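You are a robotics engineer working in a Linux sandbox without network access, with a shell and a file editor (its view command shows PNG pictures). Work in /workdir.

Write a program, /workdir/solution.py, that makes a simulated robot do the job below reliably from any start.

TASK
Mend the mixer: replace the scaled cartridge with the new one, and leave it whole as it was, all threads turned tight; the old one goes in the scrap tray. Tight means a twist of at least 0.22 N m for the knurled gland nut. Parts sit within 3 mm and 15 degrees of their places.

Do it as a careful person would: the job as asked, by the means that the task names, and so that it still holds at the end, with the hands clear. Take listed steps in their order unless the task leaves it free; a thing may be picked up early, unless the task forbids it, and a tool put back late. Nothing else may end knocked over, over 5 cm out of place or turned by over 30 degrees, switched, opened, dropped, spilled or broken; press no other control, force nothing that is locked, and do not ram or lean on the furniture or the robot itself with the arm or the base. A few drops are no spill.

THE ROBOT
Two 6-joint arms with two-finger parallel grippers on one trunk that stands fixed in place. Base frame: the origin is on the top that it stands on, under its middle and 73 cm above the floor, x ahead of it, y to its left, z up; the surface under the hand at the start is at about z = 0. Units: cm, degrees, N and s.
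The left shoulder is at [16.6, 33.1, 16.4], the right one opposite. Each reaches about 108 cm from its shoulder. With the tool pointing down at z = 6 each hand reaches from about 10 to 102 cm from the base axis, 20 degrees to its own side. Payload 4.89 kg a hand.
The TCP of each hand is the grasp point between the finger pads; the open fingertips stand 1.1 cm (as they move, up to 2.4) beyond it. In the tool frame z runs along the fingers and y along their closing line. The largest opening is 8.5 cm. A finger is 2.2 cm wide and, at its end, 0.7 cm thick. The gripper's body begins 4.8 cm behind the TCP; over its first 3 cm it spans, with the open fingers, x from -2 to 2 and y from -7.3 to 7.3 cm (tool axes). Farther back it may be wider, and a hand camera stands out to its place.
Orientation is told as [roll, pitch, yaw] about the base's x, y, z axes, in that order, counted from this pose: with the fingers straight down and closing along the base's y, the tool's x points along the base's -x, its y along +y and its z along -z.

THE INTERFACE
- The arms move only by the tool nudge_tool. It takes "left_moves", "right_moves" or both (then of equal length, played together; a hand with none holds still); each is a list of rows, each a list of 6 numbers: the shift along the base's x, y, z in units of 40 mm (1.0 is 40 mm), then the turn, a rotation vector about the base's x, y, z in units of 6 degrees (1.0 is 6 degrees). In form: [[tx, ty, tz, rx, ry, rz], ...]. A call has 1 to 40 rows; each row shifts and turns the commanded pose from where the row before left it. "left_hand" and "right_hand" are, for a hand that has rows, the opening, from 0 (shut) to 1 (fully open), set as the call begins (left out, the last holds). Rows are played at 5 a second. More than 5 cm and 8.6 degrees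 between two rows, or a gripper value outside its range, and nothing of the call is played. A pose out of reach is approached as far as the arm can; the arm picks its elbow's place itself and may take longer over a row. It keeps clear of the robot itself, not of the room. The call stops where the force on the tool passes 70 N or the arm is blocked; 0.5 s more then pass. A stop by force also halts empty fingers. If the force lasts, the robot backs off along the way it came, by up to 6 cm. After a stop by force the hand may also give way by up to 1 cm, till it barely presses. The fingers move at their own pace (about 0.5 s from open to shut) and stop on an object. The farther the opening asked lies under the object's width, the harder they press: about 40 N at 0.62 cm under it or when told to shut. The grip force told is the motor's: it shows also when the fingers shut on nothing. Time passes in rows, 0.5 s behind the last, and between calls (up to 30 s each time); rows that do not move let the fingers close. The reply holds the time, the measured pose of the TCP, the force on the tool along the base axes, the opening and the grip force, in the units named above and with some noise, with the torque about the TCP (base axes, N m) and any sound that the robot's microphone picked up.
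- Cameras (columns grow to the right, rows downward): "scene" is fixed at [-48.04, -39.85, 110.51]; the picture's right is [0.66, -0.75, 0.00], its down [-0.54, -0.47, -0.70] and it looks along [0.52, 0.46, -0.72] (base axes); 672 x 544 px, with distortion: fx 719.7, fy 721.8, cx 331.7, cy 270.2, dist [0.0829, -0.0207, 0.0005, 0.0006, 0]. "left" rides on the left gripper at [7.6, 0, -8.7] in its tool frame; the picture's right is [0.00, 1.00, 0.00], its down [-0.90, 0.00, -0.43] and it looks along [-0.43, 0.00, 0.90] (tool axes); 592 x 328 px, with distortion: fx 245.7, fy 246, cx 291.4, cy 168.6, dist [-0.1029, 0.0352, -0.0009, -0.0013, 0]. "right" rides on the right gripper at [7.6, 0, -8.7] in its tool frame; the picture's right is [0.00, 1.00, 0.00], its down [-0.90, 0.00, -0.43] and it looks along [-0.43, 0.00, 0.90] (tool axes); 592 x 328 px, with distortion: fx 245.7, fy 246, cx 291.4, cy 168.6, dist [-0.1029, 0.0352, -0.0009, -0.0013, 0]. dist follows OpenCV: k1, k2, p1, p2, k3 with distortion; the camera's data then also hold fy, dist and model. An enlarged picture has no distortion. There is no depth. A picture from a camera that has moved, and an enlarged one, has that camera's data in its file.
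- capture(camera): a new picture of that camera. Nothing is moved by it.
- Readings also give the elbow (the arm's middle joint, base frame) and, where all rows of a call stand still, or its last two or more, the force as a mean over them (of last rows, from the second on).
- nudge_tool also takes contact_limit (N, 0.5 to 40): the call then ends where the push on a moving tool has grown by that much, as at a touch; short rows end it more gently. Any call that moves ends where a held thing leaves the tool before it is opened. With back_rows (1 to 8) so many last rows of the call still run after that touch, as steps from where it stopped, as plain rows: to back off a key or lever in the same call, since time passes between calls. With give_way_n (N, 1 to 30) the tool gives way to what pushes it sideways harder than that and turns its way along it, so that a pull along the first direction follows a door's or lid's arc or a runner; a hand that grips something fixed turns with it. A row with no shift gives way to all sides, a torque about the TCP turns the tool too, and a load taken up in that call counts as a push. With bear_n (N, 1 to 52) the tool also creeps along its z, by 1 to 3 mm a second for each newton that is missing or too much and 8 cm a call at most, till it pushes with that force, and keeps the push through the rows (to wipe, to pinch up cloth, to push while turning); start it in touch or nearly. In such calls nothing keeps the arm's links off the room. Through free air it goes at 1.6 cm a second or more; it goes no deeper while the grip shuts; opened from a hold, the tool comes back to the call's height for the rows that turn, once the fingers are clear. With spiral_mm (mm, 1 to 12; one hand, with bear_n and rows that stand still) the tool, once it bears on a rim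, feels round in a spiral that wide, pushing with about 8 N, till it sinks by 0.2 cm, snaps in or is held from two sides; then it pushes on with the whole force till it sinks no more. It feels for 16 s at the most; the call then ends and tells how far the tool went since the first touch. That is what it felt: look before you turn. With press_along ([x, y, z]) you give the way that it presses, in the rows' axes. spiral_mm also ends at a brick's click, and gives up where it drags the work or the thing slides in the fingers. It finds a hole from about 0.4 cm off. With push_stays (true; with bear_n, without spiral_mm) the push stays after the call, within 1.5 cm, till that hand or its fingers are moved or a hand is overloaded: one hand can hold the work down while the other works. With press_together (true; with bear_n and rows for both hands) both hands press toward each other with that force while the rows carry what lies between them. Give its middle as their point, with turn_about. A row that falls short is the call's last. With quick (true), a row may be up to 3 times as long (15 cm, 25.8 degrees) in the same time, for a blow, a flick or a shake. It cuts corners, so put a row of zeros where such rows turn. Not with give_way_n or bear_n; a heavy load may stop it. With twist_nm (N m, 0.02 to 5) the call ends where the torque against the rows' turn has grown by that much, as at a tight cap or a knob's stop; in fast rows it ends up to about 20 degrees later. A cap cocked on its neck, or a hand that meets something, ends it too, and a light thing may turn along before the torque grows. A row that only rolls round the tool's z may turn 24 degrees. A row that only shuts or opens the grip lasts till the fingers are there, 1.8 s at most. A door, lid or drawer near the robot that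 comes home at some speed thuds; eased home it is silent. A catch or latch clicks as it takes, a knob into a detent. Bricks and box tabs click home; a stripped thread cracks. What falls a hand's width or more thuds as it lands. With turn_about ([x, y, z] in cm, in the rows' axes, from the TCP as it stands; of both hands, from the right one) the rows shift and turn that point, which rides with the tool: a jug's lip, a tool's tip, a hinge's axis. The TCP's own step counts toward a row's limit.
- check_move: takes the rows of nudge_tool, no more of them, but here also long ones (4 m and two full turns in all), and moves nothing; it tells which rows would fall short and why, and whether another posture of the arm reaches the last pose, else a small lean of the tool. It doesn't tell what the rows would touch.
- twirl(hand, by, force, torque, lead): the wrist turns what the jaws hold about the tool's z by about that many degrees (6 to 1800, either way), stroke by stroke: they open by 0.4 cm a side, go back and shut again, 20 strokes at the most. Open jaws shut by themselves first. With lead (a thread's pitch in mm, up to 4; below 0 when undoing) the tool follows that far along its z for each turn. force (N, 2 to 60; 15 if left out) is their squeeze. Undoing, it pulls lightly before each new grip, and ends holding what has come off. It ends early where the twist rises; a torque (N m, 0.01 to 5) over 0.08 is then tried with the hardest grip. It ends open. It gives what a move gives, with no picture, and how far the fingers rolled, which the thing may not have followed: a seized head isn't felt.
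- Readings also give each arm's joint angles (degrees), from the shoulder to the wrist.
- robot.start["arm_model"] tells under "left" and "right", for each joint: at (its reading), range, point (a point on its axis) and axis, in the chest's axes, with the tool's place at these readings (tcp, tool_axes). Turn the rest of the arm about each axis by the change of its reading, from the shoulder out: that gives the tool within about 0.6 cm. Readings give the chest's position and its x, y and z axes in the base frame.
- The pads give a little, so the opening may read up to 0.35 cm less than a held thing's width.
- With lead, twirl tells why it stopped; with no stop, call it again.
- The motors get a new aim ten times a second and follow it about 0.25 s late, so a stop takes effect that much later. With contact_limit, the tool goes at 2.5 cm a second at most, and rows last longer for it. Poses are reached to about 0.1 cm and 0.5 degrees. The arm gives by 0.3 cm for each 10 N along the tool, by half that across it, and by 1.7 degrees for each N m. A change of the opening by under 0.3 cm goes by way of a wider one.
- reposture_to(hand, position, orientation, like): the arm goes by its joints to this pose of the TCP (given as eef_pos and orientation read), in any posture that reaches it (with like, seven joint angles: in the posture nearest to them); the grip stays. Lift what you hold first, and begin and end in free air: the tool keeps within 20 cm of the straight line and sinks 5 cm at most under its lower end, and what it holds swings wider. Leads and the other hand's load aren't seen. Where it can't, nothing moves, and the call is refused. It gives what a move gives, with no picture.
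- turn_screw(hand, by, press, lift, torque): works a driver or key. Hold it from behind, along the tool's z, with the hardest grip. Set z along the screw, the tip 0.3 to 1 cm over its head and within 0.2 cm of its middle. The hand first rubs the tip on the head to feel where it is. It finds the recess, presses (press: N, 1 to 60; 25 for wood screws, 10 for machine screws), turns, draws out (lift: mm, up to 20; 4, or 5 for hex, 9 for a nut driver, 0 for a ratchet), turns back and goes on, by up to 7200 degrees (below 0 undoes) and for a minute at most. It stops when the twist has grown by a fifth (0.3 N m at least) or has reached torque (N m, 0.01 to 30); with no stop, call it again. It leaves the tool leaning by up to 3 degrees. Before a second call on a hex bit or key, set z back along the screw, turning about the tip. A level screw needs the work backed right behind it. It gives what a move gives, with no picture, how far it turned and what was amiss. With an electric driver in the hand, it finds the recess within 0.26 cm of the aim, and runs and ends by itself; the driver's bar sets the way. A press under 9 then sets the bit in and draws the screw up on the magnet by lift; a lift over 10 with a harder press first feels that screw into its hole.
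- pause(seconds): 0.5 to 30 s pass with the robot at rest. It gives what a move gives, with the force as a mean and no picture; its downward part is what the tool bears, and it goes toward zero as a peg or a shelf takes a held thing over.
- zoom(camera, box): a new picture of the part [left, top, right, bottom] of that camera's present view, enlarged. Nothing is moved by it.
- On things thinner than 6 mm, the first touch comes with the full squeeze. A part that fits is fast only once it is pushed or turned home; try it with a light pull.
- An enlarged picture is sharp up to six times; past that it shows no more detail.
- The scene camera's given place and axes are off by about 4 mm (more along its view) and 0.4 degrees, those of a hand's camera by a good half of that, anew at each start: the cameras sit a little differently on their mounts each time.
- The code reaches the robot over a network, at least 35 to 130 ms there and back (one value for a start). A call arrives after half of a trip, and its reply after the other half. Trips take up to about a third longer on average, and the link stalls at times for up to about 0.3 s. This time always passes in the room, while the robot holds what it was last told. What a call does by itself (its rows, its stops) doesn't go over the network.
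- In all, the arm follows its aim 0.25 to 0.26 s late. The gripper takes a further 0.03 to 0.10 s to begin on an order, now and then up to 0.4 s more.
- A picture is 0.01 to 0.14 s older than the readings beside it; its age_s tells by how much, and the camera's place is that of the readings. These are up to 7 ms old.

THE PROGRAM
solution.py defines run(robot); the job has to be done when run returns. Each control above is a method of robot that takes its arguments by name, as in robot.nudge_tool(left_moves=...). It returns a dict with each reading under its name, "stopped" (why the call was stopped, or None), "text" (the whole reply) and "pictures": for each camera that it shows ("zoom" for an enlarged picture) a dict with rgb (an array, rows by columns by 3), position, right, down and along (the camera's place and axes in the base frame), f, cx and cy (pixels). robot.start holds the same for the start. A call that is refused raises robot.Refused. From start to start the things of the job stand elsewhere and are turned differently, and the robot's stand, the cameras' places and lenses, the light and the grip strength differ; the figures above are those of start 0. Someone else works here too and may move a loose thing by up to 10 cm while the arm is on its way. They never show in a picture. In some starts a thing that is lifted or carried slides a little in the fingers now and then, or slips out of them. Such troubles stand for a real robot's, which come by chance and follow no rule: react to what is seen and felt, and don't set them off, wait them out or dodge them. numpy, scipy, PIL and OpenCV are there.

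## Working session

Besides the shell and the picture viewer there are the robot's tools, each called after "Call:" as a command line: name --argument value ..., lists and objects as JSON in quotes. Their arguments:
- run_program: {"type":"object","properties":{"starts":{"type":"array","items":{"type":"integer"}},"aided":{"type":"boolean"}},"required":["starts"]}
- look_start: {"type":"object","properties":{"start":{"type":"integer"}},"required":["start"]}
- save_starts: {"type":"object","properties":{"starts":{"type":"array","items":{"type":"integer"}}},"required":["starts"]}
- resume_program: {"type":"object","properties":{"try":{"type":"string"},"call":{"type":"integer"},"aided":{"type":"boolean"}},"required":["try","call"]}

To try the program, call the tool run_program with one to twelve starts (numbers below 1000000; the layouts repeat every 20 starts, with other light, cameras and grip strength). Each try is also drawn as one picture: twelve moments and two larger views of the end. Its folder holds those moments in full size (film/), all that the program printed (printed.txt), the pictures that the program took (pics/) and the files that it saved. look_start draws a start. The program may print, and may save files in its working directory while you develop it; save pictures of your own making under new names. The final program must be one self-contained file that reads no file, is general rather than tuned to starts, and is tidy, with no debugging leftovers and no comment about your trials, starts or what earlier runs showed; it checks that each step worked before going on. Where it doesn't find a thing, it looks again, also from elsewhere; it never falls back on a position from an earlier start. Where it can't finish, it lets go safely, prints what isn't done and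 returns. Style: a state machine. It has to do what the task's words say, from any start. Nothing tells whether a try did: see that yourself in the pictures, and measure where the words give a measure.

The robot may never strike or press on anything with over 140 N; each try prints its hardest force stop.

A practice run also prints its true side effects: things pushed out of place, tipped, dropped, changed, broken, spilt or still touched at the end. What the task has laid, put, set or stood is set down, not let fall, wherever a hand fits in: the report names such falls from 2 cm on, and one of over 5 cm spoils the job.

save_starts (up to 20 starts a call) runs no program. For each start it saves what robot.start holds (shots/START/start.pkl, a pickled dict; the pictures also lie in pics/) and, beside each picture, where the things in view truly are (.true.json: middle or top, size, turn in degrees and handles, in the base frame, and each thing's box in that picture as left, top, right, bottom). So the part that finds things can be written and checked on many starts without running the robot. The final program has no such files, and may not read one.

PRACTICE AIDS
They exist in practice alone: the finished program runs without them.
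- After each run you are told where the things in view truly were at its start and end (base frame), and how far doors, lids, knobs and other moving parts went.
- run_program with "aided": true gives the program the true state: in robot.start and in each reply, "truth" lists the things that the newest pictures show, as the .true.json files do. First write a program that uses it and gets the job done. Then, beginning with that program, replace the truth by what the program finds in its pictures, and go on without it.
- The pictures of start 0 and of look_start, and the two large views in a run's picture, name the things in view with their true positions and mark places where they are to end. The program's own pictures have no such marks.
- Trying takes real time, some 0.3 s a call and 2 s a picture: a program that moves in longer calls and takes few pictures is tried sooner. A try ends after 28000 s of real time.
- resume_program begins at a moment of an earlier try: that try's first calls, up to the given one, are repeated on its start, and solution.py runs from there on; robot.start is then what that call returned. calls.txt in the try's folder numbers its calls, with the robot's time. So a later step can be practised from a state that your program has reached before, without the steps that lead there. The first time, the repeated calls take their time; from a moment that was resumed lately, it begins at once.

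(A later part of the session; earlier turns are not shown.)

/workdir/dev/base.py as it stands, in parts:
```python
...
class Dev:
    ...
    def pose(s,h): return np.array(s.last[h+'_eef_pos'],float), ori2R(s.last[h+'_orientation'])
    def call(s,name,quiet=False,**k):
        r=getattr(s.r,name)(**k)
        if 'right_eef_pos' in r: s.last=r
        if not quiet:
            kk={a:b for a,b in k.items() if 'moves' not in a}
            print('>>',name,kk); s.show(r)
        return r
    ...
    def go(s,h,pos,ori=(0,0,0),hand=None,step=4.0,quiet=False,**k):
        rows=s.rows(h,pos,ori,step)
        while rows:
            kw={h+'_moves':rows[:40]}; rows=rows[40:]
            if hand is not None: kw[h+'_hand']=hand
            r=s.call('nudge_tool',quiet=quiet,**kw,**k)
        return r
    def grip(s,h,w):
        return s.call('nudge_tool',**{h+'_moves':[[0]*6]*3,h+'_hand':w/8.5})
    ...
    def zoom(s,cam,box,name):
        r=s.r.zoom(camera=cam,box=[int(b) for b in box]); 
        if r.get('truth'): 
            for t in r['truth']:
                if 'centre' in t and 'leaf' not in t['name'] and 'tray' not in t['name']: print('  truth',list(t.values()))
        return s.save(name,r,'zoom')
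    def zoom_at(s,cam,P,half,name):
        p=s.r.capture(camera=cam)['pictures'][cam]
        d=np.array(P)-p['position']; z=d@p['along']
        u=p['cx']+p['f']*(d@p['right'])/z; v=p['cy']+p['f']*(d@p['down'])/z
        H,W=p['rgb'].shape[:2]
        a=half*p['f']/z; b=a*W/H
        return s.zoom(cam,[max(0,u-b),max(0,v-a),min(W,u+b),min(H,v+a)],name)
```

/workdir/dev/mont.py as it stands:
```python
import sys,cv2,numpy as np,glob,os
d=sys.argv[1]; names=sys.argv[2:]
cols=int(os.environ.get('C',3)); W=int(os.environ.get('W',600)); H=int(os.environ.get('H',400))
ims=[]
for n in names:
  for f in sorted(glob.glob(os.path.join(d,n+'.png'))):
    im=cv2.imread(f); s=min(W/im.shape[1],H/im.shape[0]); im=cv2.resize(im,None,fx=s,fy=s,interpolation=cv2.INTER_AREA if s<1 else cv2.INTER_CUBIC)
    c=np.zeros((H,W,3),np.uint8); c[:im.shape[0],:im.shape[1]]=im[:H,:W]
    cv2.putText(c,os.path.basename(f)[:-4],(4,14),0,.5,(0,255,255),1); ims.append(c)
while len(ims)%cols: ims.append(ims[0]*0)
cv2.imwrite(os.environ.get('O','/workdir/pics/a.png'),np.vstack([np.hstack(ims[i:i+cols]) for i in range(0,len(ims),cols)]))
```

```bash
cd /workdir; grep -v truth runs/004_start1/printed.txt; grep lever runs/004_start1/printed.txt; python3 dev/mont.py runs/004_start1 'a?'
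```

```text
>> nudge_tool {}
    t: 1.6 | p: [30.0, -4.24, 38.05] | o: [0.0, -0.2, 0.0] | F: [0.3, 0.2, 0.3] | T: [-0.02, -0.02, -0.01] | width: 8.53 | gf: 0.1
>> nudge_tool {}
    t: 3.2 | p: [23.98, 10.22, 29.94] | o: [-0.2, -0.1, 0.0] | F: [0.3, 0.2, 0.2] | T: [-0.01, -0.01, -0.02] | width: 8.53 | gf: 0.0
>> pause {'seconds': 0.5}
    t: 4.3 | p: [23.98, 10.26, 29.89] | o: [0.1, 0.1, 0.0] | F: [0.0, -0.1, 0.4] | mean force: [0.09, 0.2, 0.18] | T: [0.02, -0.01, 0.05] | width: 8.53 | gf: 0.1
>> pause {'seconds': 1}
    t: 5.9 | p: [23.98, 10.26, 29.89] | o: [0.0, 0.1, 0.0] | F: [-0.2, -0.9, -0.9] | mean force: [0.16, -0.12, -0.09] | T: [0.04, -0.02, -0.03] | width: 8.53 | gf: 0.2
>> nudge_tool {'right_hand': 0.55}
    t: 7.3 | p: [23.92, 10.11, 16.03] | o: [0.0, 0.2, 0.0] | F: [-0.7, -0.9, -0.3] | T: [-0.01, -0.01, -0.03] | width: 4.74 | gf: 0.1
>> nudge_tool {}
    t: 8.9 | p: [24.13, 9.86, 11.63] | o: [0.0, 0.2, 0.0] | F: [0.0, -0.3, 0.3] | T: [-0.01, 0.01, 0.0] | width: 4.74 | gf: 0.0
>> nudge_tool {}
    t: 9.7 | p: [24.06, 10.0, 11.53] | o: [-0.1, -0.3, 0.0] | F: [-0.4, 0.1, -0.1] | T: [0.02, -0.02, -0.01] | width: 4.74 | gf: 0.0
>> nudge_tool {'right_hand': 0.23529411764705882}
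    t: 11.2 | p: [24.05, 10.03, 11.58] | o: [0.0, -0.3, 0.0] | F: [0.7, 0.3, 0.9] | mean force: [0.13, -0.03, 0.19] | T: [0.0, 0.02, -0.01] | width: 2.58 | gf: 16.6
>> nudge_tool {}
    t: 12.6 | p: [24.01, 10.07, 11.77] | o: [-0.1, -0.4, 0.0] | F: [1.8, -1.8, -1.3] | mean force: [1.4, -1.85, -0.95] | T: [-0.02, -0.02, 0.02] | width: 2.58 | gf: 16.8
>> nudge_tool {}
    t: 13.8 | p: [24.01, 10.04, 11.94] | o: [0.0, -0.3, 0.0] | F: [-0.4, -0.3, -0.3] | mean force: [-0.02, -0.43, -1.06] | T: [0.0, 0.02, 0.02] | width: 2.58 | gf: 16.6
>> nudge_tool {}
    t: 15.0 | p: [24.03, 10.03, 12.13] | o: [0.0, -0.3, 0.0] | F: [0.0, -0.4, -1.5] | mean force: [0.02, -0.42, -0.97] | T: [-0.03, -0.01, -0.01] | width: 2.58 | gf: 16.8
>> nudge_tool {}
    t: 16.2 | p: [24.01, 10.05, 12.31] | o: [-0.2, -0.4, 0.0] | F: [2.0, -2.0, -0.5] | mean force: [1.39, -2.53, -1.18] | T: [-0.03, -0.03, -0.01] | width: 2.58 | gf: 16.3
>> nudge_tool {}
    t: 17.4 | p: [24.0, 10.05, 12.56] | o: [0.0, -0.3, 0.0] | F: [-0.2, 0.0, 0.1] | mean force: [0.22, -0.29, -0.48] | T: [-0.02, -0.01, 0.0] | width: 2.58 | gf: 17.2
>> nudge_tool {}
    t: 18.6 | p: [24.0, 10.06, 12.83] | o: [0.0, -0.3, 0.0] | F: [0.3, -0.1, -0.1] | mean force: [0.03, -0.07, -0.89] | T: [0.02, 0.01, -0.02] | width: 2.58 | gf: 16.8
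>> nudge_tool {}
    t: 19.8 | p: [24.0, 10.05, 13.02] | o: [0.0, -0.3, 0.0] | F: [-0.6, 0.2, -1.1] | mean force: [-0.19, 0.02, -0.68] | T: [-0.02, 0.0, 0.0] | width: 2.58 | gf: 17.0
>> nudge_tool {}
    t: 21.0 | p: [24.02, 10.05, 13.18] | o: [0.0, -0.3, 0.0] | F: [0.5, -0.1, -1.7] | mean force: [-0.06, 0.06, -0.55] | T: [0.05, -0.03, -0.03] | width: 2.58 | gf: 17.2
>> nudge_tool {}
    t: 22.6 | p: [23.95, 10.0, 17.92] | o: [0.0, -0.3, 0.0] | F: [1.0, 0.1, -1.2] | T: [0.03, 0.03, 0.01] | width: 2.58 | gf: 16.8
>> nudge_tool {}
    t: 24.4 | p: [23.96, 23.88, 18.16] | o: [-0.1, 0.2, 0.0] | F: [0.6, -0.4, -0.8] | T: [-0.01, 0.03, 0.01] | width: 2.58 | gf: 17.0
>> nudge_tool {}
    t: 25.6 | p: [23.92, 23.79, 10.22] | o: [0.0, 0.1, 0.0] | F: [-0.5, -0.2, -1.0] | T: [0.04, -0.04, 0.0] | width: 2.58 | gf: 17.0 | right hand out of reach, approached as far as the arm can: row 3 (row 3: the arm would meet the other arm; short by 2.6 cm and 0.0 degrees)
>> nudge_tool {'contact_limit': 4}
    t: 26.4 | p: [23.92, 23.78, 10.22] | o: [-0.1, 0.1, 0.0] | F: [0.0, -0.5, -0.2] | T: [-0.02, -0.02, 0.0] | width: 2.58 | gf: 16.9 | right hand out of reach, approached as far as the arm can: row 1 (row 1: the arm would meet the other arm; short by 0.3 cm and 0.0 degrees)
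>> nudge_tool {'right_hand': 0.47058823529411764}
    t: 27.9 | p: [23.92, 23.78, 10.22] | o: [-0.1, 0.1, 0.0] | F: [0.7, 0.5, 0.2] | mean force: [-0.2, -0.2, -0.29] | T: [0.02, 0.02, -0.01] | width: 3.94 | gf: 0.0
>> nudge_tool {}
    t: 28.9 | p: [24.11, 24.13, 16.0] | o: [0.1, 0.0, 0.0] | F: [0.8, 0.6, -1.2] | T: [0.0, 0.02, 0.0] | width: 3.94 | gf: 0.1
>> nudge_tool {'right_hand': 0.8}
    t: 30.7 | p: [23.98, 10.05, 15.63] | o: [0.3, 0.1, 0.0] | F: [0.5, -0.3, -0.6] | T: [0.0, -0.02, 0.01] | width: 6.89 | gf: 0.0
  truth ['mixer lever', [22.0, 10.0, 10.0], [2.6, 6.5, 2.1], -90.0, 2, [8.8, 11.2]]
  truth ['mixer lever', [21.9, 10.0, 16.3], [2.6, 6.5, 2.1], -90.0, 2, [15.2, 17.5]]
  truth ['mixer lever', [21.9, 10.0, 16.3], [2.6, 6.5, 2.1], -90.0, 2, [15.2, 17.5]]
  truth ['mixer lever', [21.9, 23.8, 8.7], [2.6, 6.5, 2.1], -90.0, 2, [7.5, 9.8]]
  truth ['mixer lever', [31.4, 24.4, 1.1], [2.6, 6.5, 2.1], -102.0, 180, [0.0, 2.1]]
  truth ['mixer lever', [31.4, 24.4, 1.1], [2.6, 6.5, 2.1], -102.0, 180, [0.0, 2.1]]
  truth ['mixer lever', [31.4, 24.4, 1.1], [2.6, 6.5, 2.1], -102.0, 180, [0.0, 2.1]]
  truth ['mixer lever', [31.4, 24.4, 1.1], [2.6, 6.5, 2.1], -102.0, 180, [0.0, 2.1]]
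```

View /workdir/pics/a.png

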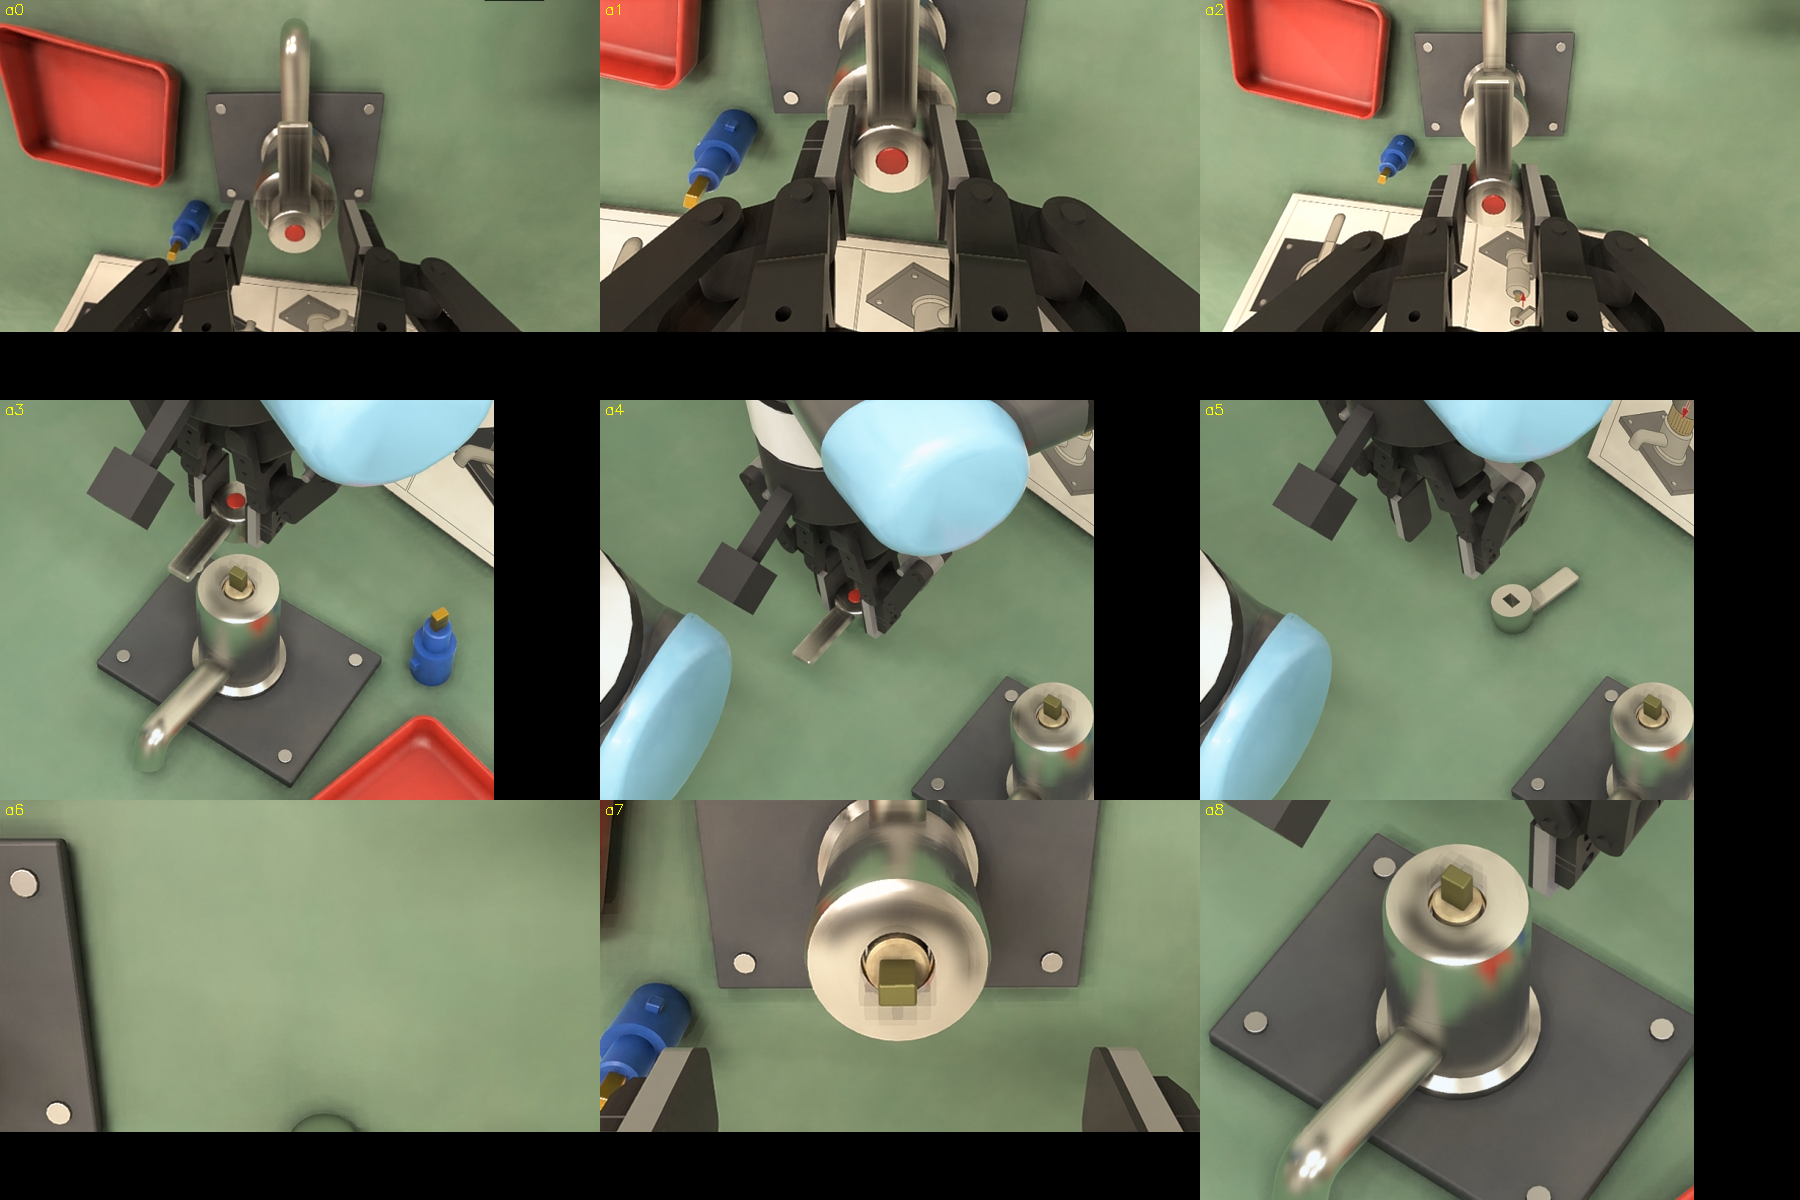

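```bash
cd /workdir; cat >> dev/base.py <<'E'
    def goto(s,h,pos,ori=(0,0,0),hand=None,step=4.0):
        s.go(h,pos,ori,hand,step,quiet=True); return s.go(h,pos,ori,hand,step=1)
    def truth(s,cam='right'):
        r=s.r.capture(camera=cam)
        for t in r['truth']:
            if 'centre' in t and 'leaf' not in t['name'] and 'tray' not in t['name']: print('  truth',list(t.values()))
E
sed -i 's/            for t in r\[.truth.\]:\n//' dev/base.py
python3 - <<'E'
s=open('/workdir/dev/base.py').read()
s=s.replace("if r.get('truth'): ","if 0: ")
open('/workdir/dev/base.py','w').write(s)
E
cat > dev/e3.py <<'E'
def run(robot):
    D=Dev(robot)
    h='right'
    D.go(h,[30,-4,38]);D.go(h,[24,10,30])
    D.go(h,[24,10,16],hand=0.55)
    D.goto(h,[24,10,11.6],step=1)
    D.grip(h,2.0)
    D.grip(h,1.5)
    D.grip(h,0)
    D.go(h,[24,10,18],step=1)
    D.go(h,[34,-24,18])
    D.go(h,[34,-24,4])
    D.go(h,[34,-24,2],step=.2,contact_limit=4)
    D.grip(h,4.0)
    D.go(h,[34,-24,12])
    D.truth()
    D.zoom_at(h,[33,-24,1],5,'a0')
    D.go(h,[34,-24,18])
    D.go(h,[24,10,18],hand=0.8)
    D.goto(h,[24,10,8.6],step=1)
    D.grip(h,4.0)
    D.zoom(h,[150,130,440,328],'a1')
    for i in range(4):
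        D.call('nudge_tool',right_moves=[[0,0,.05,0,0,0]]+[[0]*6]*2)
    D.go(h,[24,10,18],step=1)
    D.zoom('scene',[290,300,370,380],'a2')
    D.go(h,[34,-16,18])
    D.go(h,[34,-16,5])
    D.go(h,[34,-16,2],step=.2,contact_limit=4)
    D.grip(h,6.5)
    D.go(h,[34,-16,12])
    D.truth()
    D.zoom_at(h,[34,-16,2],5,'a3')
    D.go(h,[34,-16,18])
    D.go(h,[24,10,18],hand=0.7)
    D.zoom_at(h,[24,10,8],4,'a4')
    D.zoom('scene',[290,300,370,380],'a5')
    D.goto(h,[24,10,8.4],step=1)
    D.truth()
    D.call('twirl',hand=h,by=-180,force=30,lead=-1.5)
    D.truth()
    D.zoom('scene',[290,300,370,380],'a6')
E
cat dev/base.py dev/e3.py > solution.py
```

```text
(no output)
```

Call:
run_program --starts '[1]' --aided true

```text
start 1: the program ran to its end; ended at 73 s after 48 calls; force stops 0; side effects: none; picture: runs/005_start1/film.png
truly, at the start (base frame, cm): new cartridge middle [30.3, 0.4, 3.2], turned -23.0 degrees; mixer lever middle [22.0, 10.0, 10.0], turned -90.0 degrees; chrome dome middle [24.0, 10.0, 6.9], turned -90.0 degrees; scrap tray top [20.3, -5.6, 0.4], turned -105.0 degrees; mixer leaflet middle [49.1, 6.5, 13.3], turned -100.0 degrees
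truly, at the end (base frame, cm): new cartridge middle [30.3, 0.4, 3.2], turned -23.0 degrees; pressure ring middle [24.0, 10.0, 7.6], turned -90.0 degrees; knurled gland nut middle [24.0, 10.0, 7.0], turned 90.0 degrees; chrome dome middle [34.1, -16.0, 1.9], turned -90.0 degrees; scaled cartridge middle [24.0, 10.0, 7.2], turned -90.0 degrees; scrap tray top [20.3, -5.6, 0.4], turned -105.0 degrees; scrap tray middle [20.3, -5.6, 1.3], turned -105.0 degrees; mixer leaflet middle [49.1, 6.5, 13.3], turned -100.0 degrees
5] | mean force: [-0.22, -0.23, -0.05] | T: [-0.03, 0.0, 0.01] | width: 6.57 | gf: 0.1
>> nudge_tool {}
    t: 47.8 | p: [33.98, -16.0, 11.97] | o: [-0.1, 0.2, 0.4] | F: [0.1, 0.7, 0.3] | T: [-0.01, 0.01, 0.01] | width: 6.57 | gf: 0.0
  truth ['new cartridge', [30.3, 0.4, 3.2], [3.1, 2.5, 6.4], -23.0, 0, [0.0, 6.4]]
  truth ['pressure ring', [24.0, 10.0, 7.6], [2.9, 2.9, 0.8], -90.0, 0, [7.2, 8.0]]
  truth ['mixer lever', [31.9, -24.0, 1.1], [2.6, 6.5, 2.1], -90.0, 0, [0.0, 2.1]]
  truth ['knurled gland nut', [24.0, 10.0, 6.9], [4.0, 4.0, 3.0], -90.0, 0, [5.4, 8.4]]
  truth ['chrome dome', [34.1, -16.0, 1.9], [4.7, 4.7, 3.9], -90.0, 0, [0.0, 3.9]]
  truth ['scaled cartridge', [24.0, 10.0, 7.2], [3.1, 2.5, 6.4], -90.0, 0, [4.0, 10.4]]
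>> nudge_tool {}
    t: 49.2 | p: [34.1, -15.91, 18.0] | o: [-0.1, 0.2, -0.1] | F: [0.3, 0.5, 0.2] | T: [-0.03, -0.02, 0.05] | width: 6.57 | gf: 0.1
>> nudge_tool {'right_hand': 0.7}
    t: 51.2 | p: [23.93, 9.88, 18.1] | o: [-0.2, -0.3, -0.1] | F: [-1.0, 0.1, -0.2] | T: [-0.06, -0.04, 0.02] | width: 5.96 | gf: 0.0
>> nudge_tool {}
    t: 55.0 | p: [23.98, 10.04, 8.44] | o: [-0.1, -0.1, -0.1] | F: [-0.5, 1.1, -0.5] | T: [-0.01, -0.02, -0.02] | width: 5.96 | gf: 0.0
  truth ['new cartridge', [30.3, 0.4, 3.2], [3.1, 2.5, 6.4], -23.0, 0, [0.0, 6.4]]
  truth ['pressure ring', [24.0, 10.0, 7.6], [2.9, 2.9, 0.8], -90.0, 0, [7.2, 8.0]]
  truth ['mixer lever', [31.9, -24.0, 1.1], [2.6, 6.5, 2.1], -90.0, 0, [0.0, 2.1]]
  truth ['knurled gland nut', [24.0, 10.0, 6.9], [4.0, 4.0, 3.0], -90.0, 0, [5.4, 8.4]]
  truth ['chrome dome', [34.1, -16.0, 1.9], [4.7, 4.7, 3.9], -90.0, 0, [0.0, 3.9]]
  truth ['scaled cartridge', [24.0, 10.0, 7.2], [3.1, 2.5, 6.4], -90.0, 0, [4.0, 10.4]]
>> twirl {'hand': 'right', 'by': -180, 'force': 30, 'lead': -1.5}
    t: 72.8 | p: [24.02, 9.99, 8.48] | o: [0.1, 0.0, 179.5] | F: [-0.1, -0.2, 0.7] | mean force: [0.08, 0.09, -0.23] | T: [0.0, 0.02, -0.01] | width: 6.11 | gf: 0.1 | fingers rolled: -180.0 | strokes: 3
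  truth ['new cartridge', [30.3, 0.4, 3.2], [3.1, 2.5, 6.4], -23.0, 0, [0.0, 6.4]]
  truth ['pressure ring', [24.0, 10.0, 7.6], [2.9, 2.9, 0.8], -90.0, 0, [7.2, 8.0]]
  truth ['mixer lever', [31.9, -24.0, 1.1], [2.6, 6.5, 2.1], -90.0, 0, [0.0, 2.1]]
  truth ['knurled gland nut', [24.0, 10.0, 7.0], [4.0, 4.0, 3.0], 90.0, 0, [5.5, 8.5]]
  truth ['chrome dome', [34.1, -16.0, 1.9], [4.7, 4.7, 3.9], -90.0, 0, [0.0, 3.9]]
  truth ['scaled cartridge', [24.0, 10.0, 7.2], [3.1, 2.5, 6.4], -90.0, 0, [4.0, 10.4]]
```

```bash
cd /workdir; grep -v truth runs/005_start1/printed.txt; tail -5 runs/005_start1/calls.txt; python3 dev/mont.py runs/005_start1 'a?'
```

```text
>> nudge_tool {}
    t: 1.6 | p: [30.07, -4.22, 38.06] | o: [0.0, -0.2, 0.0] | F: [0.4, 0.1, 0.2] | T: [-0.01, -0.01, -0.01] | width: 8.53 | gf: 0.1
>> nudge_tool {}
    t: 3.2 | p: [23.95, 10.19, 29.87] | o: [-0.2, -0.1, 0.0] | F: [0.2, 0.0, 0.1] | T: [0.01, -0.02, -0.02] | width: 8.53 | gf: 0.0
>> nudge_tool {'right_hand': 0.55}
    t: 4.6 | p: [23.95, 10.08, 16.03] | o: [0.3, 0.2, 0.0] | F: [0.0, -0.1, 0.6] | T: [0.01, 0.02, 0.02] | width: 4.73 | gf: 0.0
>> nudge_tool {}
    t: 7.0 | p: [23.97, 10.03, 11.55] | o: [-0.2, 0.0, 0.0] | F: [-0.2, -0.7, 0.7] | T: [-0.03, 0.0, -0.02] | width: 4.73 | gf: 0.0
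>> nudge_tool {'right_hand': 0.23529411764705882}
    t: 8.4 | p: [23.96, 10.02, 11.53] | o: [0.2, 0.3, 0.0] | F: [-0.2, -0.2, -0.4] | mean force: [-0.31, -0.06, 0.14] | T: [0.01, 0.03, 0.01] | width: 2.56 | gf: 17.1
>> nudge_tool {'right_hand': 0.17647058823529413}
    t: 9.8 | p: [23.96, 10.02, 11.53] | o: [0.2, 0.3, 0.0] | F: [-0.3, -0.3, 0.8] | mean force: [-0.09, -0.05, 0.19] | T: [-0.01, -0.01, -0.01] | width: 2.56 | gf: 32.9
>> nudge_tool {'right_hand': 0.0}
    t: 11.0 | p: [23.96, 10.02, 11.53] | o: [0.2, 0.3, 0.0] | F: [0.3, -0.5, 0.9] | mean force: [0.12, 0.22, 0.28] | T: [-0.03, 0.0, 0.0] | width: 2.56 | gf: 33.2
>> nudge_tool {}
    t: 13.0 | p: [24.0, 9.99, 18.05] | o: [-0.1, 0.0, 0.0] | F: [-0.5, 1.0, 0.2] | T: [0.02, -0.02, 0.0] | width: 2.56 | gf: 33.1
>> nudge_tool {}
    t: 15.5 | p: [33.95, -23.94, 17.8] | o: [-0.1, -0.2, 0.0] | F: [0.6, 1.0, -0.5] | T: [-0.05, 0.03, -0.02] | width: 2.56 | gf: 32.5
>> nudge_tool {}
    t: 16.9 | p: [34.22, -24.14, 4.19] | o: [-0.1, -0.2, 0.0] | F: [-0.1, 0.3, -1.1] | T: [0.03, -0.01, -0.03] | width: 2.56 | gf: 33.2
>> nudge_tool {'contact_limit': 4}
    t: 19.7 | p: [33.82, -24.0, 2.57] | o: [0.4, 0.1, -0.1] | F: [0.7, 0.3, -0.1] | T: [0.01, 0.01, -0.02] | width: 2.56 | gf: 33.0 | stopped in row 11 (right hand): the force on the tool changed by as much as was asked; the commanded pose now lies on the row's line, as far along as the tool got
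>> nudge_tool {'right_hand': 0.47058823529411764}
    t: 21.1 | p: [33.82, -24.0, 2.57] | o: [0.4, 0.1, -0.1] | F: [0.7, 0.3, -0.6] | mean force: [0.1, 0.15, 0.01] | T: [-0.02, -0.02, -0.02] | width: 4.06 | gf: 0.1
>> nudge_tool {}
    t: 22.3 | p: [34.07, -24.11, 11.87] | o: [-0.3, -0.1, -0.1] | F: [-0.2, 0.5, 0.6] | T: [0.03, 0.03, 0.01] | width: 4.06 | gf: 0.0
>> nudge_tool {}
    t: 23.6 | p: [34.0, -23.86, 18.14] | o: [0.2, 0.1, -0.1] | F: [0.2, -0.1, -0.7] | T: [0.02, 0.03, -0.02] | width: 4.06 | gf: 0.0
>> nudge_tool {'right_hand': 0.8}
    t: 26.2 | p: [24.1, 9.94, 18.0] | o: [-0.2, 0.1, 0.4] | F: [-0.5, 0.1, -0.2] | T: [-0.01, 0.01, 0.0] | width: 6.82 | gf: 0.0
>> nudge_tool {}
    t: 29.6 | p: [23.98, 9.99, 8.53] | o: [0.4, 0.0, -0.1] | F: [0.1, -0.5, 0.8] | T: [0.03, 0.01, 0.01] | width: 6.82 | gf: 0.0
>> nudge_tool {'right_hand': 0.47058823529411764}
    t: 31.8 | p: [23.98, 9.98, 8.53] | o: [0.1, 0.3, -0.1] | F: [0.4, 0.4, 0.1] | mean force: [0.28, 0.04, 0.25] | T: [-0.02, 0.0, -0.02] | width: 4.73 | gf: 20.6
>> nudge_tool {}
    t: 33.1 | p: [23.98, 9.98, 8.53] | o: [0.1, 0.4, -0.1] | F: [-0.1, 0.5, -6.7] | mean force: [0.64, 0.82, -5.5] | T: [0.03, -0.01, 0.0] | width: 4.73 | gf: 20.3
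>> nudge_tool {}
    t: 34.3 | p: [23.98, 10.03, 8.88] | o: [0.1, 0.3, -0.1] | F: [0.1, -0.7, -1.0] | mean force: [0.22, 0.14, -0.34] | T: [-0.03, -0.03, -0.03] | width: 4.73 | gf: 20.7 | heard: pop
>> nudge_tool {}
    t: 35.5 | p: [23.99, 10.02, 9.07] | o: [0.1, 0.4, -0.1] | F: [-1.1, 0.1, 0.0] | mean force: [-0.02, -0.16, -0.49] | T: [-0.03, 0.01, 0.0] | width: 4.73 | gf: 20.9
>> nudge_tool {}
    t: 36.7 | p: [24.0, 10.02, 9.25] | o: [0.1, 0.4, -0.1] | F: [0.3, 0.5, -0.6] | mean force: [-0.25, -0.1, -0.64] | T: [0.01, 0.01, 0.01] | width: 4.73 | gf: 20.1
>> nudge_tool {}
    t: 39.1 | p: [23.99, 10.04, 18.01] | o: [-0.2, 0.0, -0.1] | F: [-0.1, 0.1, 0.1] | T: [-0.01, 0.03, 0.0] | width: 4.73 | gf: 20.3
>> nudge_tool {}
    t: 41.3 | p: [33.91, -15.99, 17.94] | o: [0.2, -0.1, -0.1] | F: [-0.6, -0.1, -0.8] | T: [0.01, 0.01, -0.03] | width: 4.73 | gf: 20.1
>> nudge_tool {}
    t: 42.7 | p: [34.09, -16.1, 5.21] | o: [0.2, -0.2, 0.0] | F: [0.2, -0.8, -1.1] | T: [0.0, 0.04, -0.02] | width: 4.73 | gf: 20.1
>> nudge_tool {'contact_limit': 4}
    t: 45.2 | p: [34.05, -16.01, 3.53] | o: [0.2, -0.2, -0.1] | F: [0.0, 0.1, -0.6] | T: [0.02, 0.01, 0.0] | width: 4.73 | gf: 21.0 | stopped in row 10 (right hand): the force on the tool changed by as much as was asked; the commanded pose now lies on the row's line, as far along as the tool got
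>> nudge_tool {'right_hand': 0.7647058823529411}
    t: 46.6 | p: [34.05, -16.01, 3.52] | o: [0.2, -0.2, -0.1] | F: [-0.7, 0.4, -0.5] | mean force: [-0.22, -0.23, -0.05] | T: [-0.03, 0.0, 0.01] | width: 6.57 | gf: 0.1
>> nudge_tool {}
    t: 47.8 | p: [33.98, -16.0, 11.97] | o: [-0.1, 0.2, 0.4] | F: [0.1, 0.7, 0.3] | T: [-0.01, 0.01, 0.01] | width: 6.57 | gf: 0.0
>> nudge_tool {}
    t: 49.2 | p: [34.1, -15.91, 18.0] | o: [-0.1, 0.2, -0.1] | F: [0.3, 0.5, 0.2] | T: [-0.03, -0.02, 0.05] | width: 6.57 | gf: 0.1
>> nudge_tool {'right_hand': 0.7}
    t: 51.2 | p: [23.93, 9.88, 18.1] | o: [-0.2, -0.3, -0.1] | F: [-1.0, 0.1, -0.2] | T: [-0.06, -0.04, 0.02] | width: 5.96 | gf: 0.0
>> nudge_tool {}
    t: 55.0 | p: [23.98, 10.04, 8.44] | o: [-0.1, -0.1, -0.1] | F: [-0.5, 1.1, -0.5] | T: [-0.01, -0.02, -0.02] | width: 5.96 | gf: 0.0
>> twirl {'hand': 'right', 'by': -180, 'force': 30, 'lead': -1.5}
    t: 72.8 | p: [24.02, 9.99, 8.48] | o: [0.1, 0.0, 179.5] | F: [-0.1, -0.2, 0.7] | mean force: [0.08, 0.09, -0.23] | T: [0.0, 0.02, -0.01] | width: 6.11 | gf: 0.1 | fingers rolled: -180.0 | strokes: 3
44 55.0 s nudge_tool
45 55.1 s capture
46 72.8 s twirl
47 72.9 s capture
48 73.0 s zoom
```

View /workdir/pics/a.png

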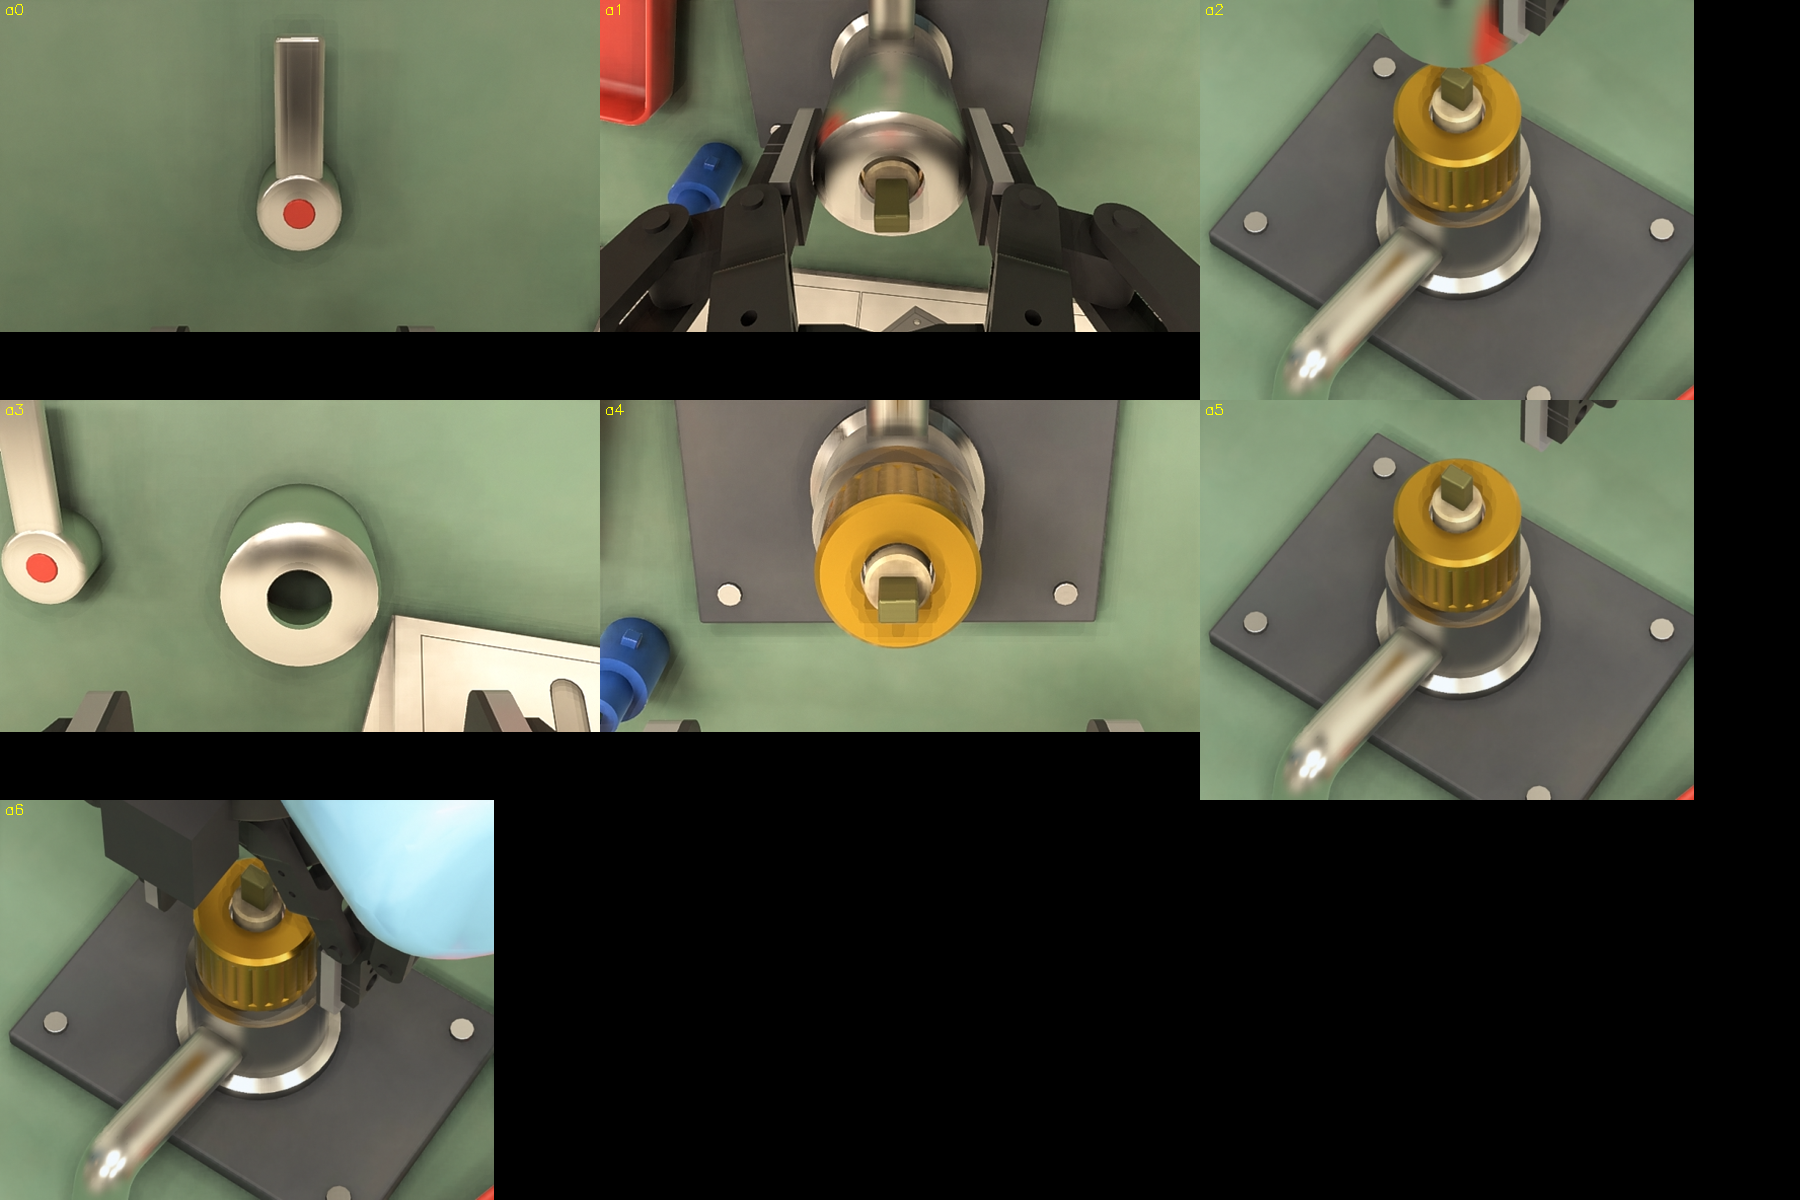

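```bash
cd /workdir; cat > dev/e4.py <<'E'
def run(robot):
    D=Dev(robot)
    D.call('pause',seconds=.5)
    h='right'
    for i in range(6):
        r=D.call('twirl',hand=h,by=-360,force=30,lead=-2)
        D.truth()
        if r['right_gripper_force']>3: break
    print(r['text'])
    D.zoom('scene',[290,300,370,380],'a0')
    p,R=D.pose(h)
    D.go(h,[24,10,18],R,step=.5,contact_limit=10)
    D.zoom('scene',[290,280,370,380],'a1')
E
cat dev/base.py dev/e4.py > solution.py
```

```text
(no output)
```

Call:
resume_program --try "005_start1" --call 48 --aided true

```text
start 1: the program ran to its end; ended at 167 s after 10 calls; force stops 0; side effects: mixer nut is still touched; picture: runs/006_start1/film.png
truly, at the start (base frame, cm): new cartridge middle [30.3, 0.4, 3.2], turned -23.0 degrees; mixer lever middle [22.0, 10.0, 10.0], turned -90.0 degrees; chrome dome middle [24.0, 10.0, 6.9], turned -90.0 degrees; scrap tray top [20.3, -5.6, 0.4], turned -105.0 degrees; mixer leaflet middle [49.1, 6.5, 13.3], turned -100.0 degrees
truly, at the end (base frame, cm): new cartridge middle [30.3, 0.4, 3.2], turned -23.0 degrees; pressure ring middle [24.0, 10.0, 7.6], turned -90.0 degrees; mixer lever middle [31.9, -23.9, 1.1], turned -90.0 degrees; knurled gland nut middle [24.0, 10.0, 16.4], turned 90.0 degrees; chrome dome middle [34.0, -16.0, 1.9], turned -90.0 degrees; scaled cartridge middle [24.0, 10.0, 7.2], turned -90.0 degrees; scrap tray top [20.3, -5.6, 0.4], turned -105.0 degrees; scrap tray middle [20.3, -5.6, 1.3], turned -105.0 degrees; mixer leaflet middle [49.1, 6.5, 13.3], turned -100.0 degrees
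 'by': -360, 'force': 30, 'lead': -2}
    t: 131.6 | p: [23.99, 9.99, 8.85] | o: [0.0, 0.2, 179.9] | F: [0.3, -0.5, 0.5] | mean force: [0.12, 0.02, 0.17] | T: [0.02, -0.03, -0.03] | width: 6.07 | gf: 0.1 | fingers rolled: -360.0 | strokes: 3
  truth ['new cartridge', [30.3, 0.4, 3.2], [3.1, 2.5, 6.4], -23.0, 0, [0.0, 6.4]]
  truth ['pressure ring', [24.0, 10.0, 7.6], [2.9, 2.9, 0.8], -90.0, 0, [7.2, 8.0]]
  truth ['mixer lever', [31.9, -23.9, 1.1], [2.6, 6.5, 2.1], -90.0, 0, [0.0, 2.1]]
  truth ['knurled gland nut', [24.0, 10.0, 7.3], [4.0, 4.0, 3.0], 90.0, 0, [5.8, 8.8]]
  truth ['chrome dome', [34.0, -16.0, 1.9], [4.7, 4.7, 3.9], -90.0, 0, [0.0, 3.9]]
  truth ['scaled cartridge', [24.0, 10.0, 7.2], [3.1, 2.5, 6.4], -90.0, 0, [4.0, 10.4]]
>> twirl {'hand': 'right', 'by': -360, 'force': 30, 'lead': -2}
    t: 162.7 | p: [23.95, 10.0, 9.54] | o: [-0.2, 0.2, 179.9] | F: [0.2, 0.0, -1.4] | T: [-0.01, -0.02, -0.05] | width: 3.98 | gf: 33.9 | fingers rolled: -360.0 | strokes: 3 | stopped: it has come off its thread and is still held
  truth ['new cartridge', [30.3, 0.4, 3.2], [3.1, 2.5, 6.4], -23.0, 0, [0.0, 6.4]]
  truth ['pressure ring', [24.0, 10.0, 7.6], [2.9, 2.9, 0.8], -90.0, 0, [7.2, 8.0]]
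  truth ['mixer lever', [31.9, -23.9, 1.1], [2.6, 6.5, 2.1], -90.0, 0, [0.0, 2.1]]
  truth ['knurled gland nut', [24.0, 10.0, 7.9], [4.0, 4.0, 3.0], 90.0, 0, [6.4, 9.4]]
  truth ['chrome dome', [34.0, -16.0, 1.9], [4.7, 4.7, 3.9], -90.0, 0, [0.0, 3.9]]
  truth ['scaled cartridge', [24.0, 10.0, 7.2], [3.1, 2.5, 6.4], -90.0, 0, [4.0, 10.4]]
t: 162.7
left_eef_pos: [45.16, 33.25, 35.34]
left_orientation: [0.0, 0.0, 0.0]
left_contact_force: [0.3, 0.2, -0.1]
left_ft_torque: [-0.02, -0.01, 0.01]
left_width: 8.52
left_gripper_force: 0.1
left_joint angles: [-6.9, -15.4, 0.0, 102.2, 86.8, 90.0, -6.9]
left_elbow: [-5.16, 40.09, 57.43]
right_eef_pos: [23.95, 10.0, 9.54]
right_orientation: [-0.2, 0.2, 179.9]
right_contact_force: [0.2, 0.0, -1.4]
right_ft_torque: [-0.01, -0.02, -0.05]
right_width: 3.98
right_gripper_force: 33.9
right_joint angles: [56.9, 16.2, 0.0, 110.7, 127.2, 90.1, -123.0]
right_elbow: [11.96, -31.45, 57.3]
chest position: [0.01, 0.01, 16.4]
chest axes: [[1.0, 0.0, 0.0], [0.0, 1.0, 0.0], [0.0, 0.0, 1.0]]
fingers rolled: -360.0
strokes: 3
stopped: it has come off its thread and is still held
>> nudge_tool {'contact_limit': 10}
    t: 167.0 | p: [23.94, 10.01, 18.02] | o: [-0.2, 0.2, 179.9] | F: [-0.4, 0.7, -1.4] | T: [-0.01, -0.01, -0.01] | width: 3.98 | gf: 33.7
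```

```bash
cd /workdir; grep -E 'twirl|t: |nut' runs/006_start1/printed.txt | head -20; cat runs/006_start1/calls.txt | tail -12; cat > dev/e5.py <<'E'
def run(robot):
    D=Dev(robot)
    D.call('pause',seconds=.5)
    h='right'
    D.go(h,[24,10,18],[0,0,90])
    D.go(h,[24,10,18],[0,0,0])
    D.go(h,[24,-18,18])
    D.go(h,[24,-18,5])
    D.go(h,[24,-18,2],step=.2,contact_limit=4)
    D.grip(h,5.5)
    D.go(h,[24,-18,10])
    D.zoom_at(h,[24,-18,2],4,'a0')
    D.truth()
    D.go(h,[24,-18,18])
    D.go(h,[24,10,16],hand=0.55)
    D.zoom_at(h,[24,10,8],4,'a1')
    D.zoom('scene',[300,305,360,365],'a2')
    D.go(h,[24,10,16],[0,0,90])
    D.zoom_at(h,[24,10,8],4,'a3')
    D.go(h,[24,10,16],[0,0,0])
    D.goto(h,[24,10,9.7],step=1)
    D.grip(h,2.3)
    D.zoom(h,[200,170,390,280],'a4')
    D.zoom('scene',[300,305,360,365],'a5')
    for i in range(3):
        D.call('nudge_tool',right_moves=[[0,0,.05,0,0,0]]+[[0]*6]*2)
    D.truth()
    D.go(h,[24,10,16],step=.5,contact_limit=10)
    D.truth()
    D.zoom(h,[200,170,390,280],'a6')
    D.zoom('scene',[290,280,370,380],'a7')
E
cat dev/base.py dev/e5.py > solution.py
```

```text
    t: 66.2 | p: [24.05, 10.0, 8.53] | o: [-0.1, 0.0, -179.8] | F: [-0.1, -0.4, 0.3] | mean force: [0.07, 0.03, -0.08] | T: [-0.01, -0.02, 0.01] | width: 6.07 | gf: 0.0
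>> twirl {'hand': 'right', 'by': -360, 'force': 30, 'lead': -2}
    t: 98.5 | p: [23.97, 10.0, 8.68] | o: [0.2, -0.1, -179.9] | F: [-0.1, 0.4, 0.3] | mean force: [0.14, 0.15, 0.13] | T: [-0.01, 0.05, 0.03] | width: 6.07 | gf: 0.1 | fingers rolled: -360.0 | strokes: 3
  truth ['knurled gland nut', [24.0, 10.0, 7.1], [4.0, 4.0, 3.0], 90.0, 0, [5.6, 8.6]]
>> twirl {'hand': 'right', 'by': -360, 'force': 30, 'lead': -2}
    t: 131.6 | p: [23.99, 9.99, 8.85] | o: [0.0, 0.2, 179.9] | F: [0.3, -0.5, 0.5] | mean force: [0.12, 0.02, 0.17] | T: [0.02, -0.03, -0.03] | width: 6.07 | gf: 0.1 | fingers rolled: -360.0 | strokes: 3
  truth ['knurled gland nut', [24.0, 10.0, 7.3], [4.0, 4.0, 3.0], 90.0, 0, [5.8, 8.8]]
>> twirl {'hand': 'right', 'by': -360, 'force': 30, 'lead': -2}
    t: 162.7 | p: [23.95, 10.0, 9.54] | o: [-0.2, 0.2, 179.9] | F: [0.2, 0.0, -1.4] | T: [-0.01, -0.02, -0.05] | width: 3.98 | gf: 33.9 | fingers rolled: -360.0 | strokes: 3 | stopped: it has come off its thread and is still held
  truth ['knurled gland nut', [24.0, 10.0, 7.9], [4.0, 4.0, 3.0], 90.0, 0, [6.4, 9.4]]
t: 162.7
    t: 167.0 | p: [23.94, 10.01, 18.02] | o: [-0.2, 0.2, 179.9] | F: [-0.4, 0.7, -1.4] | T: [-0.01, -0.01, -0.01] | width: 3.98 | gf: 33.7
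47 65.0 s capture
48 65.0 s zoom
49 66.2 s pause
50 98.5 s twirl
51 98.6 s capture
52 131.6 s twirl
53 131.7 s capture
54 162.7 s twirl
55 162.8 s capture
56 162.9 s zoom
57 167.0 s nudge_tool
58 167.1 s zoom
```

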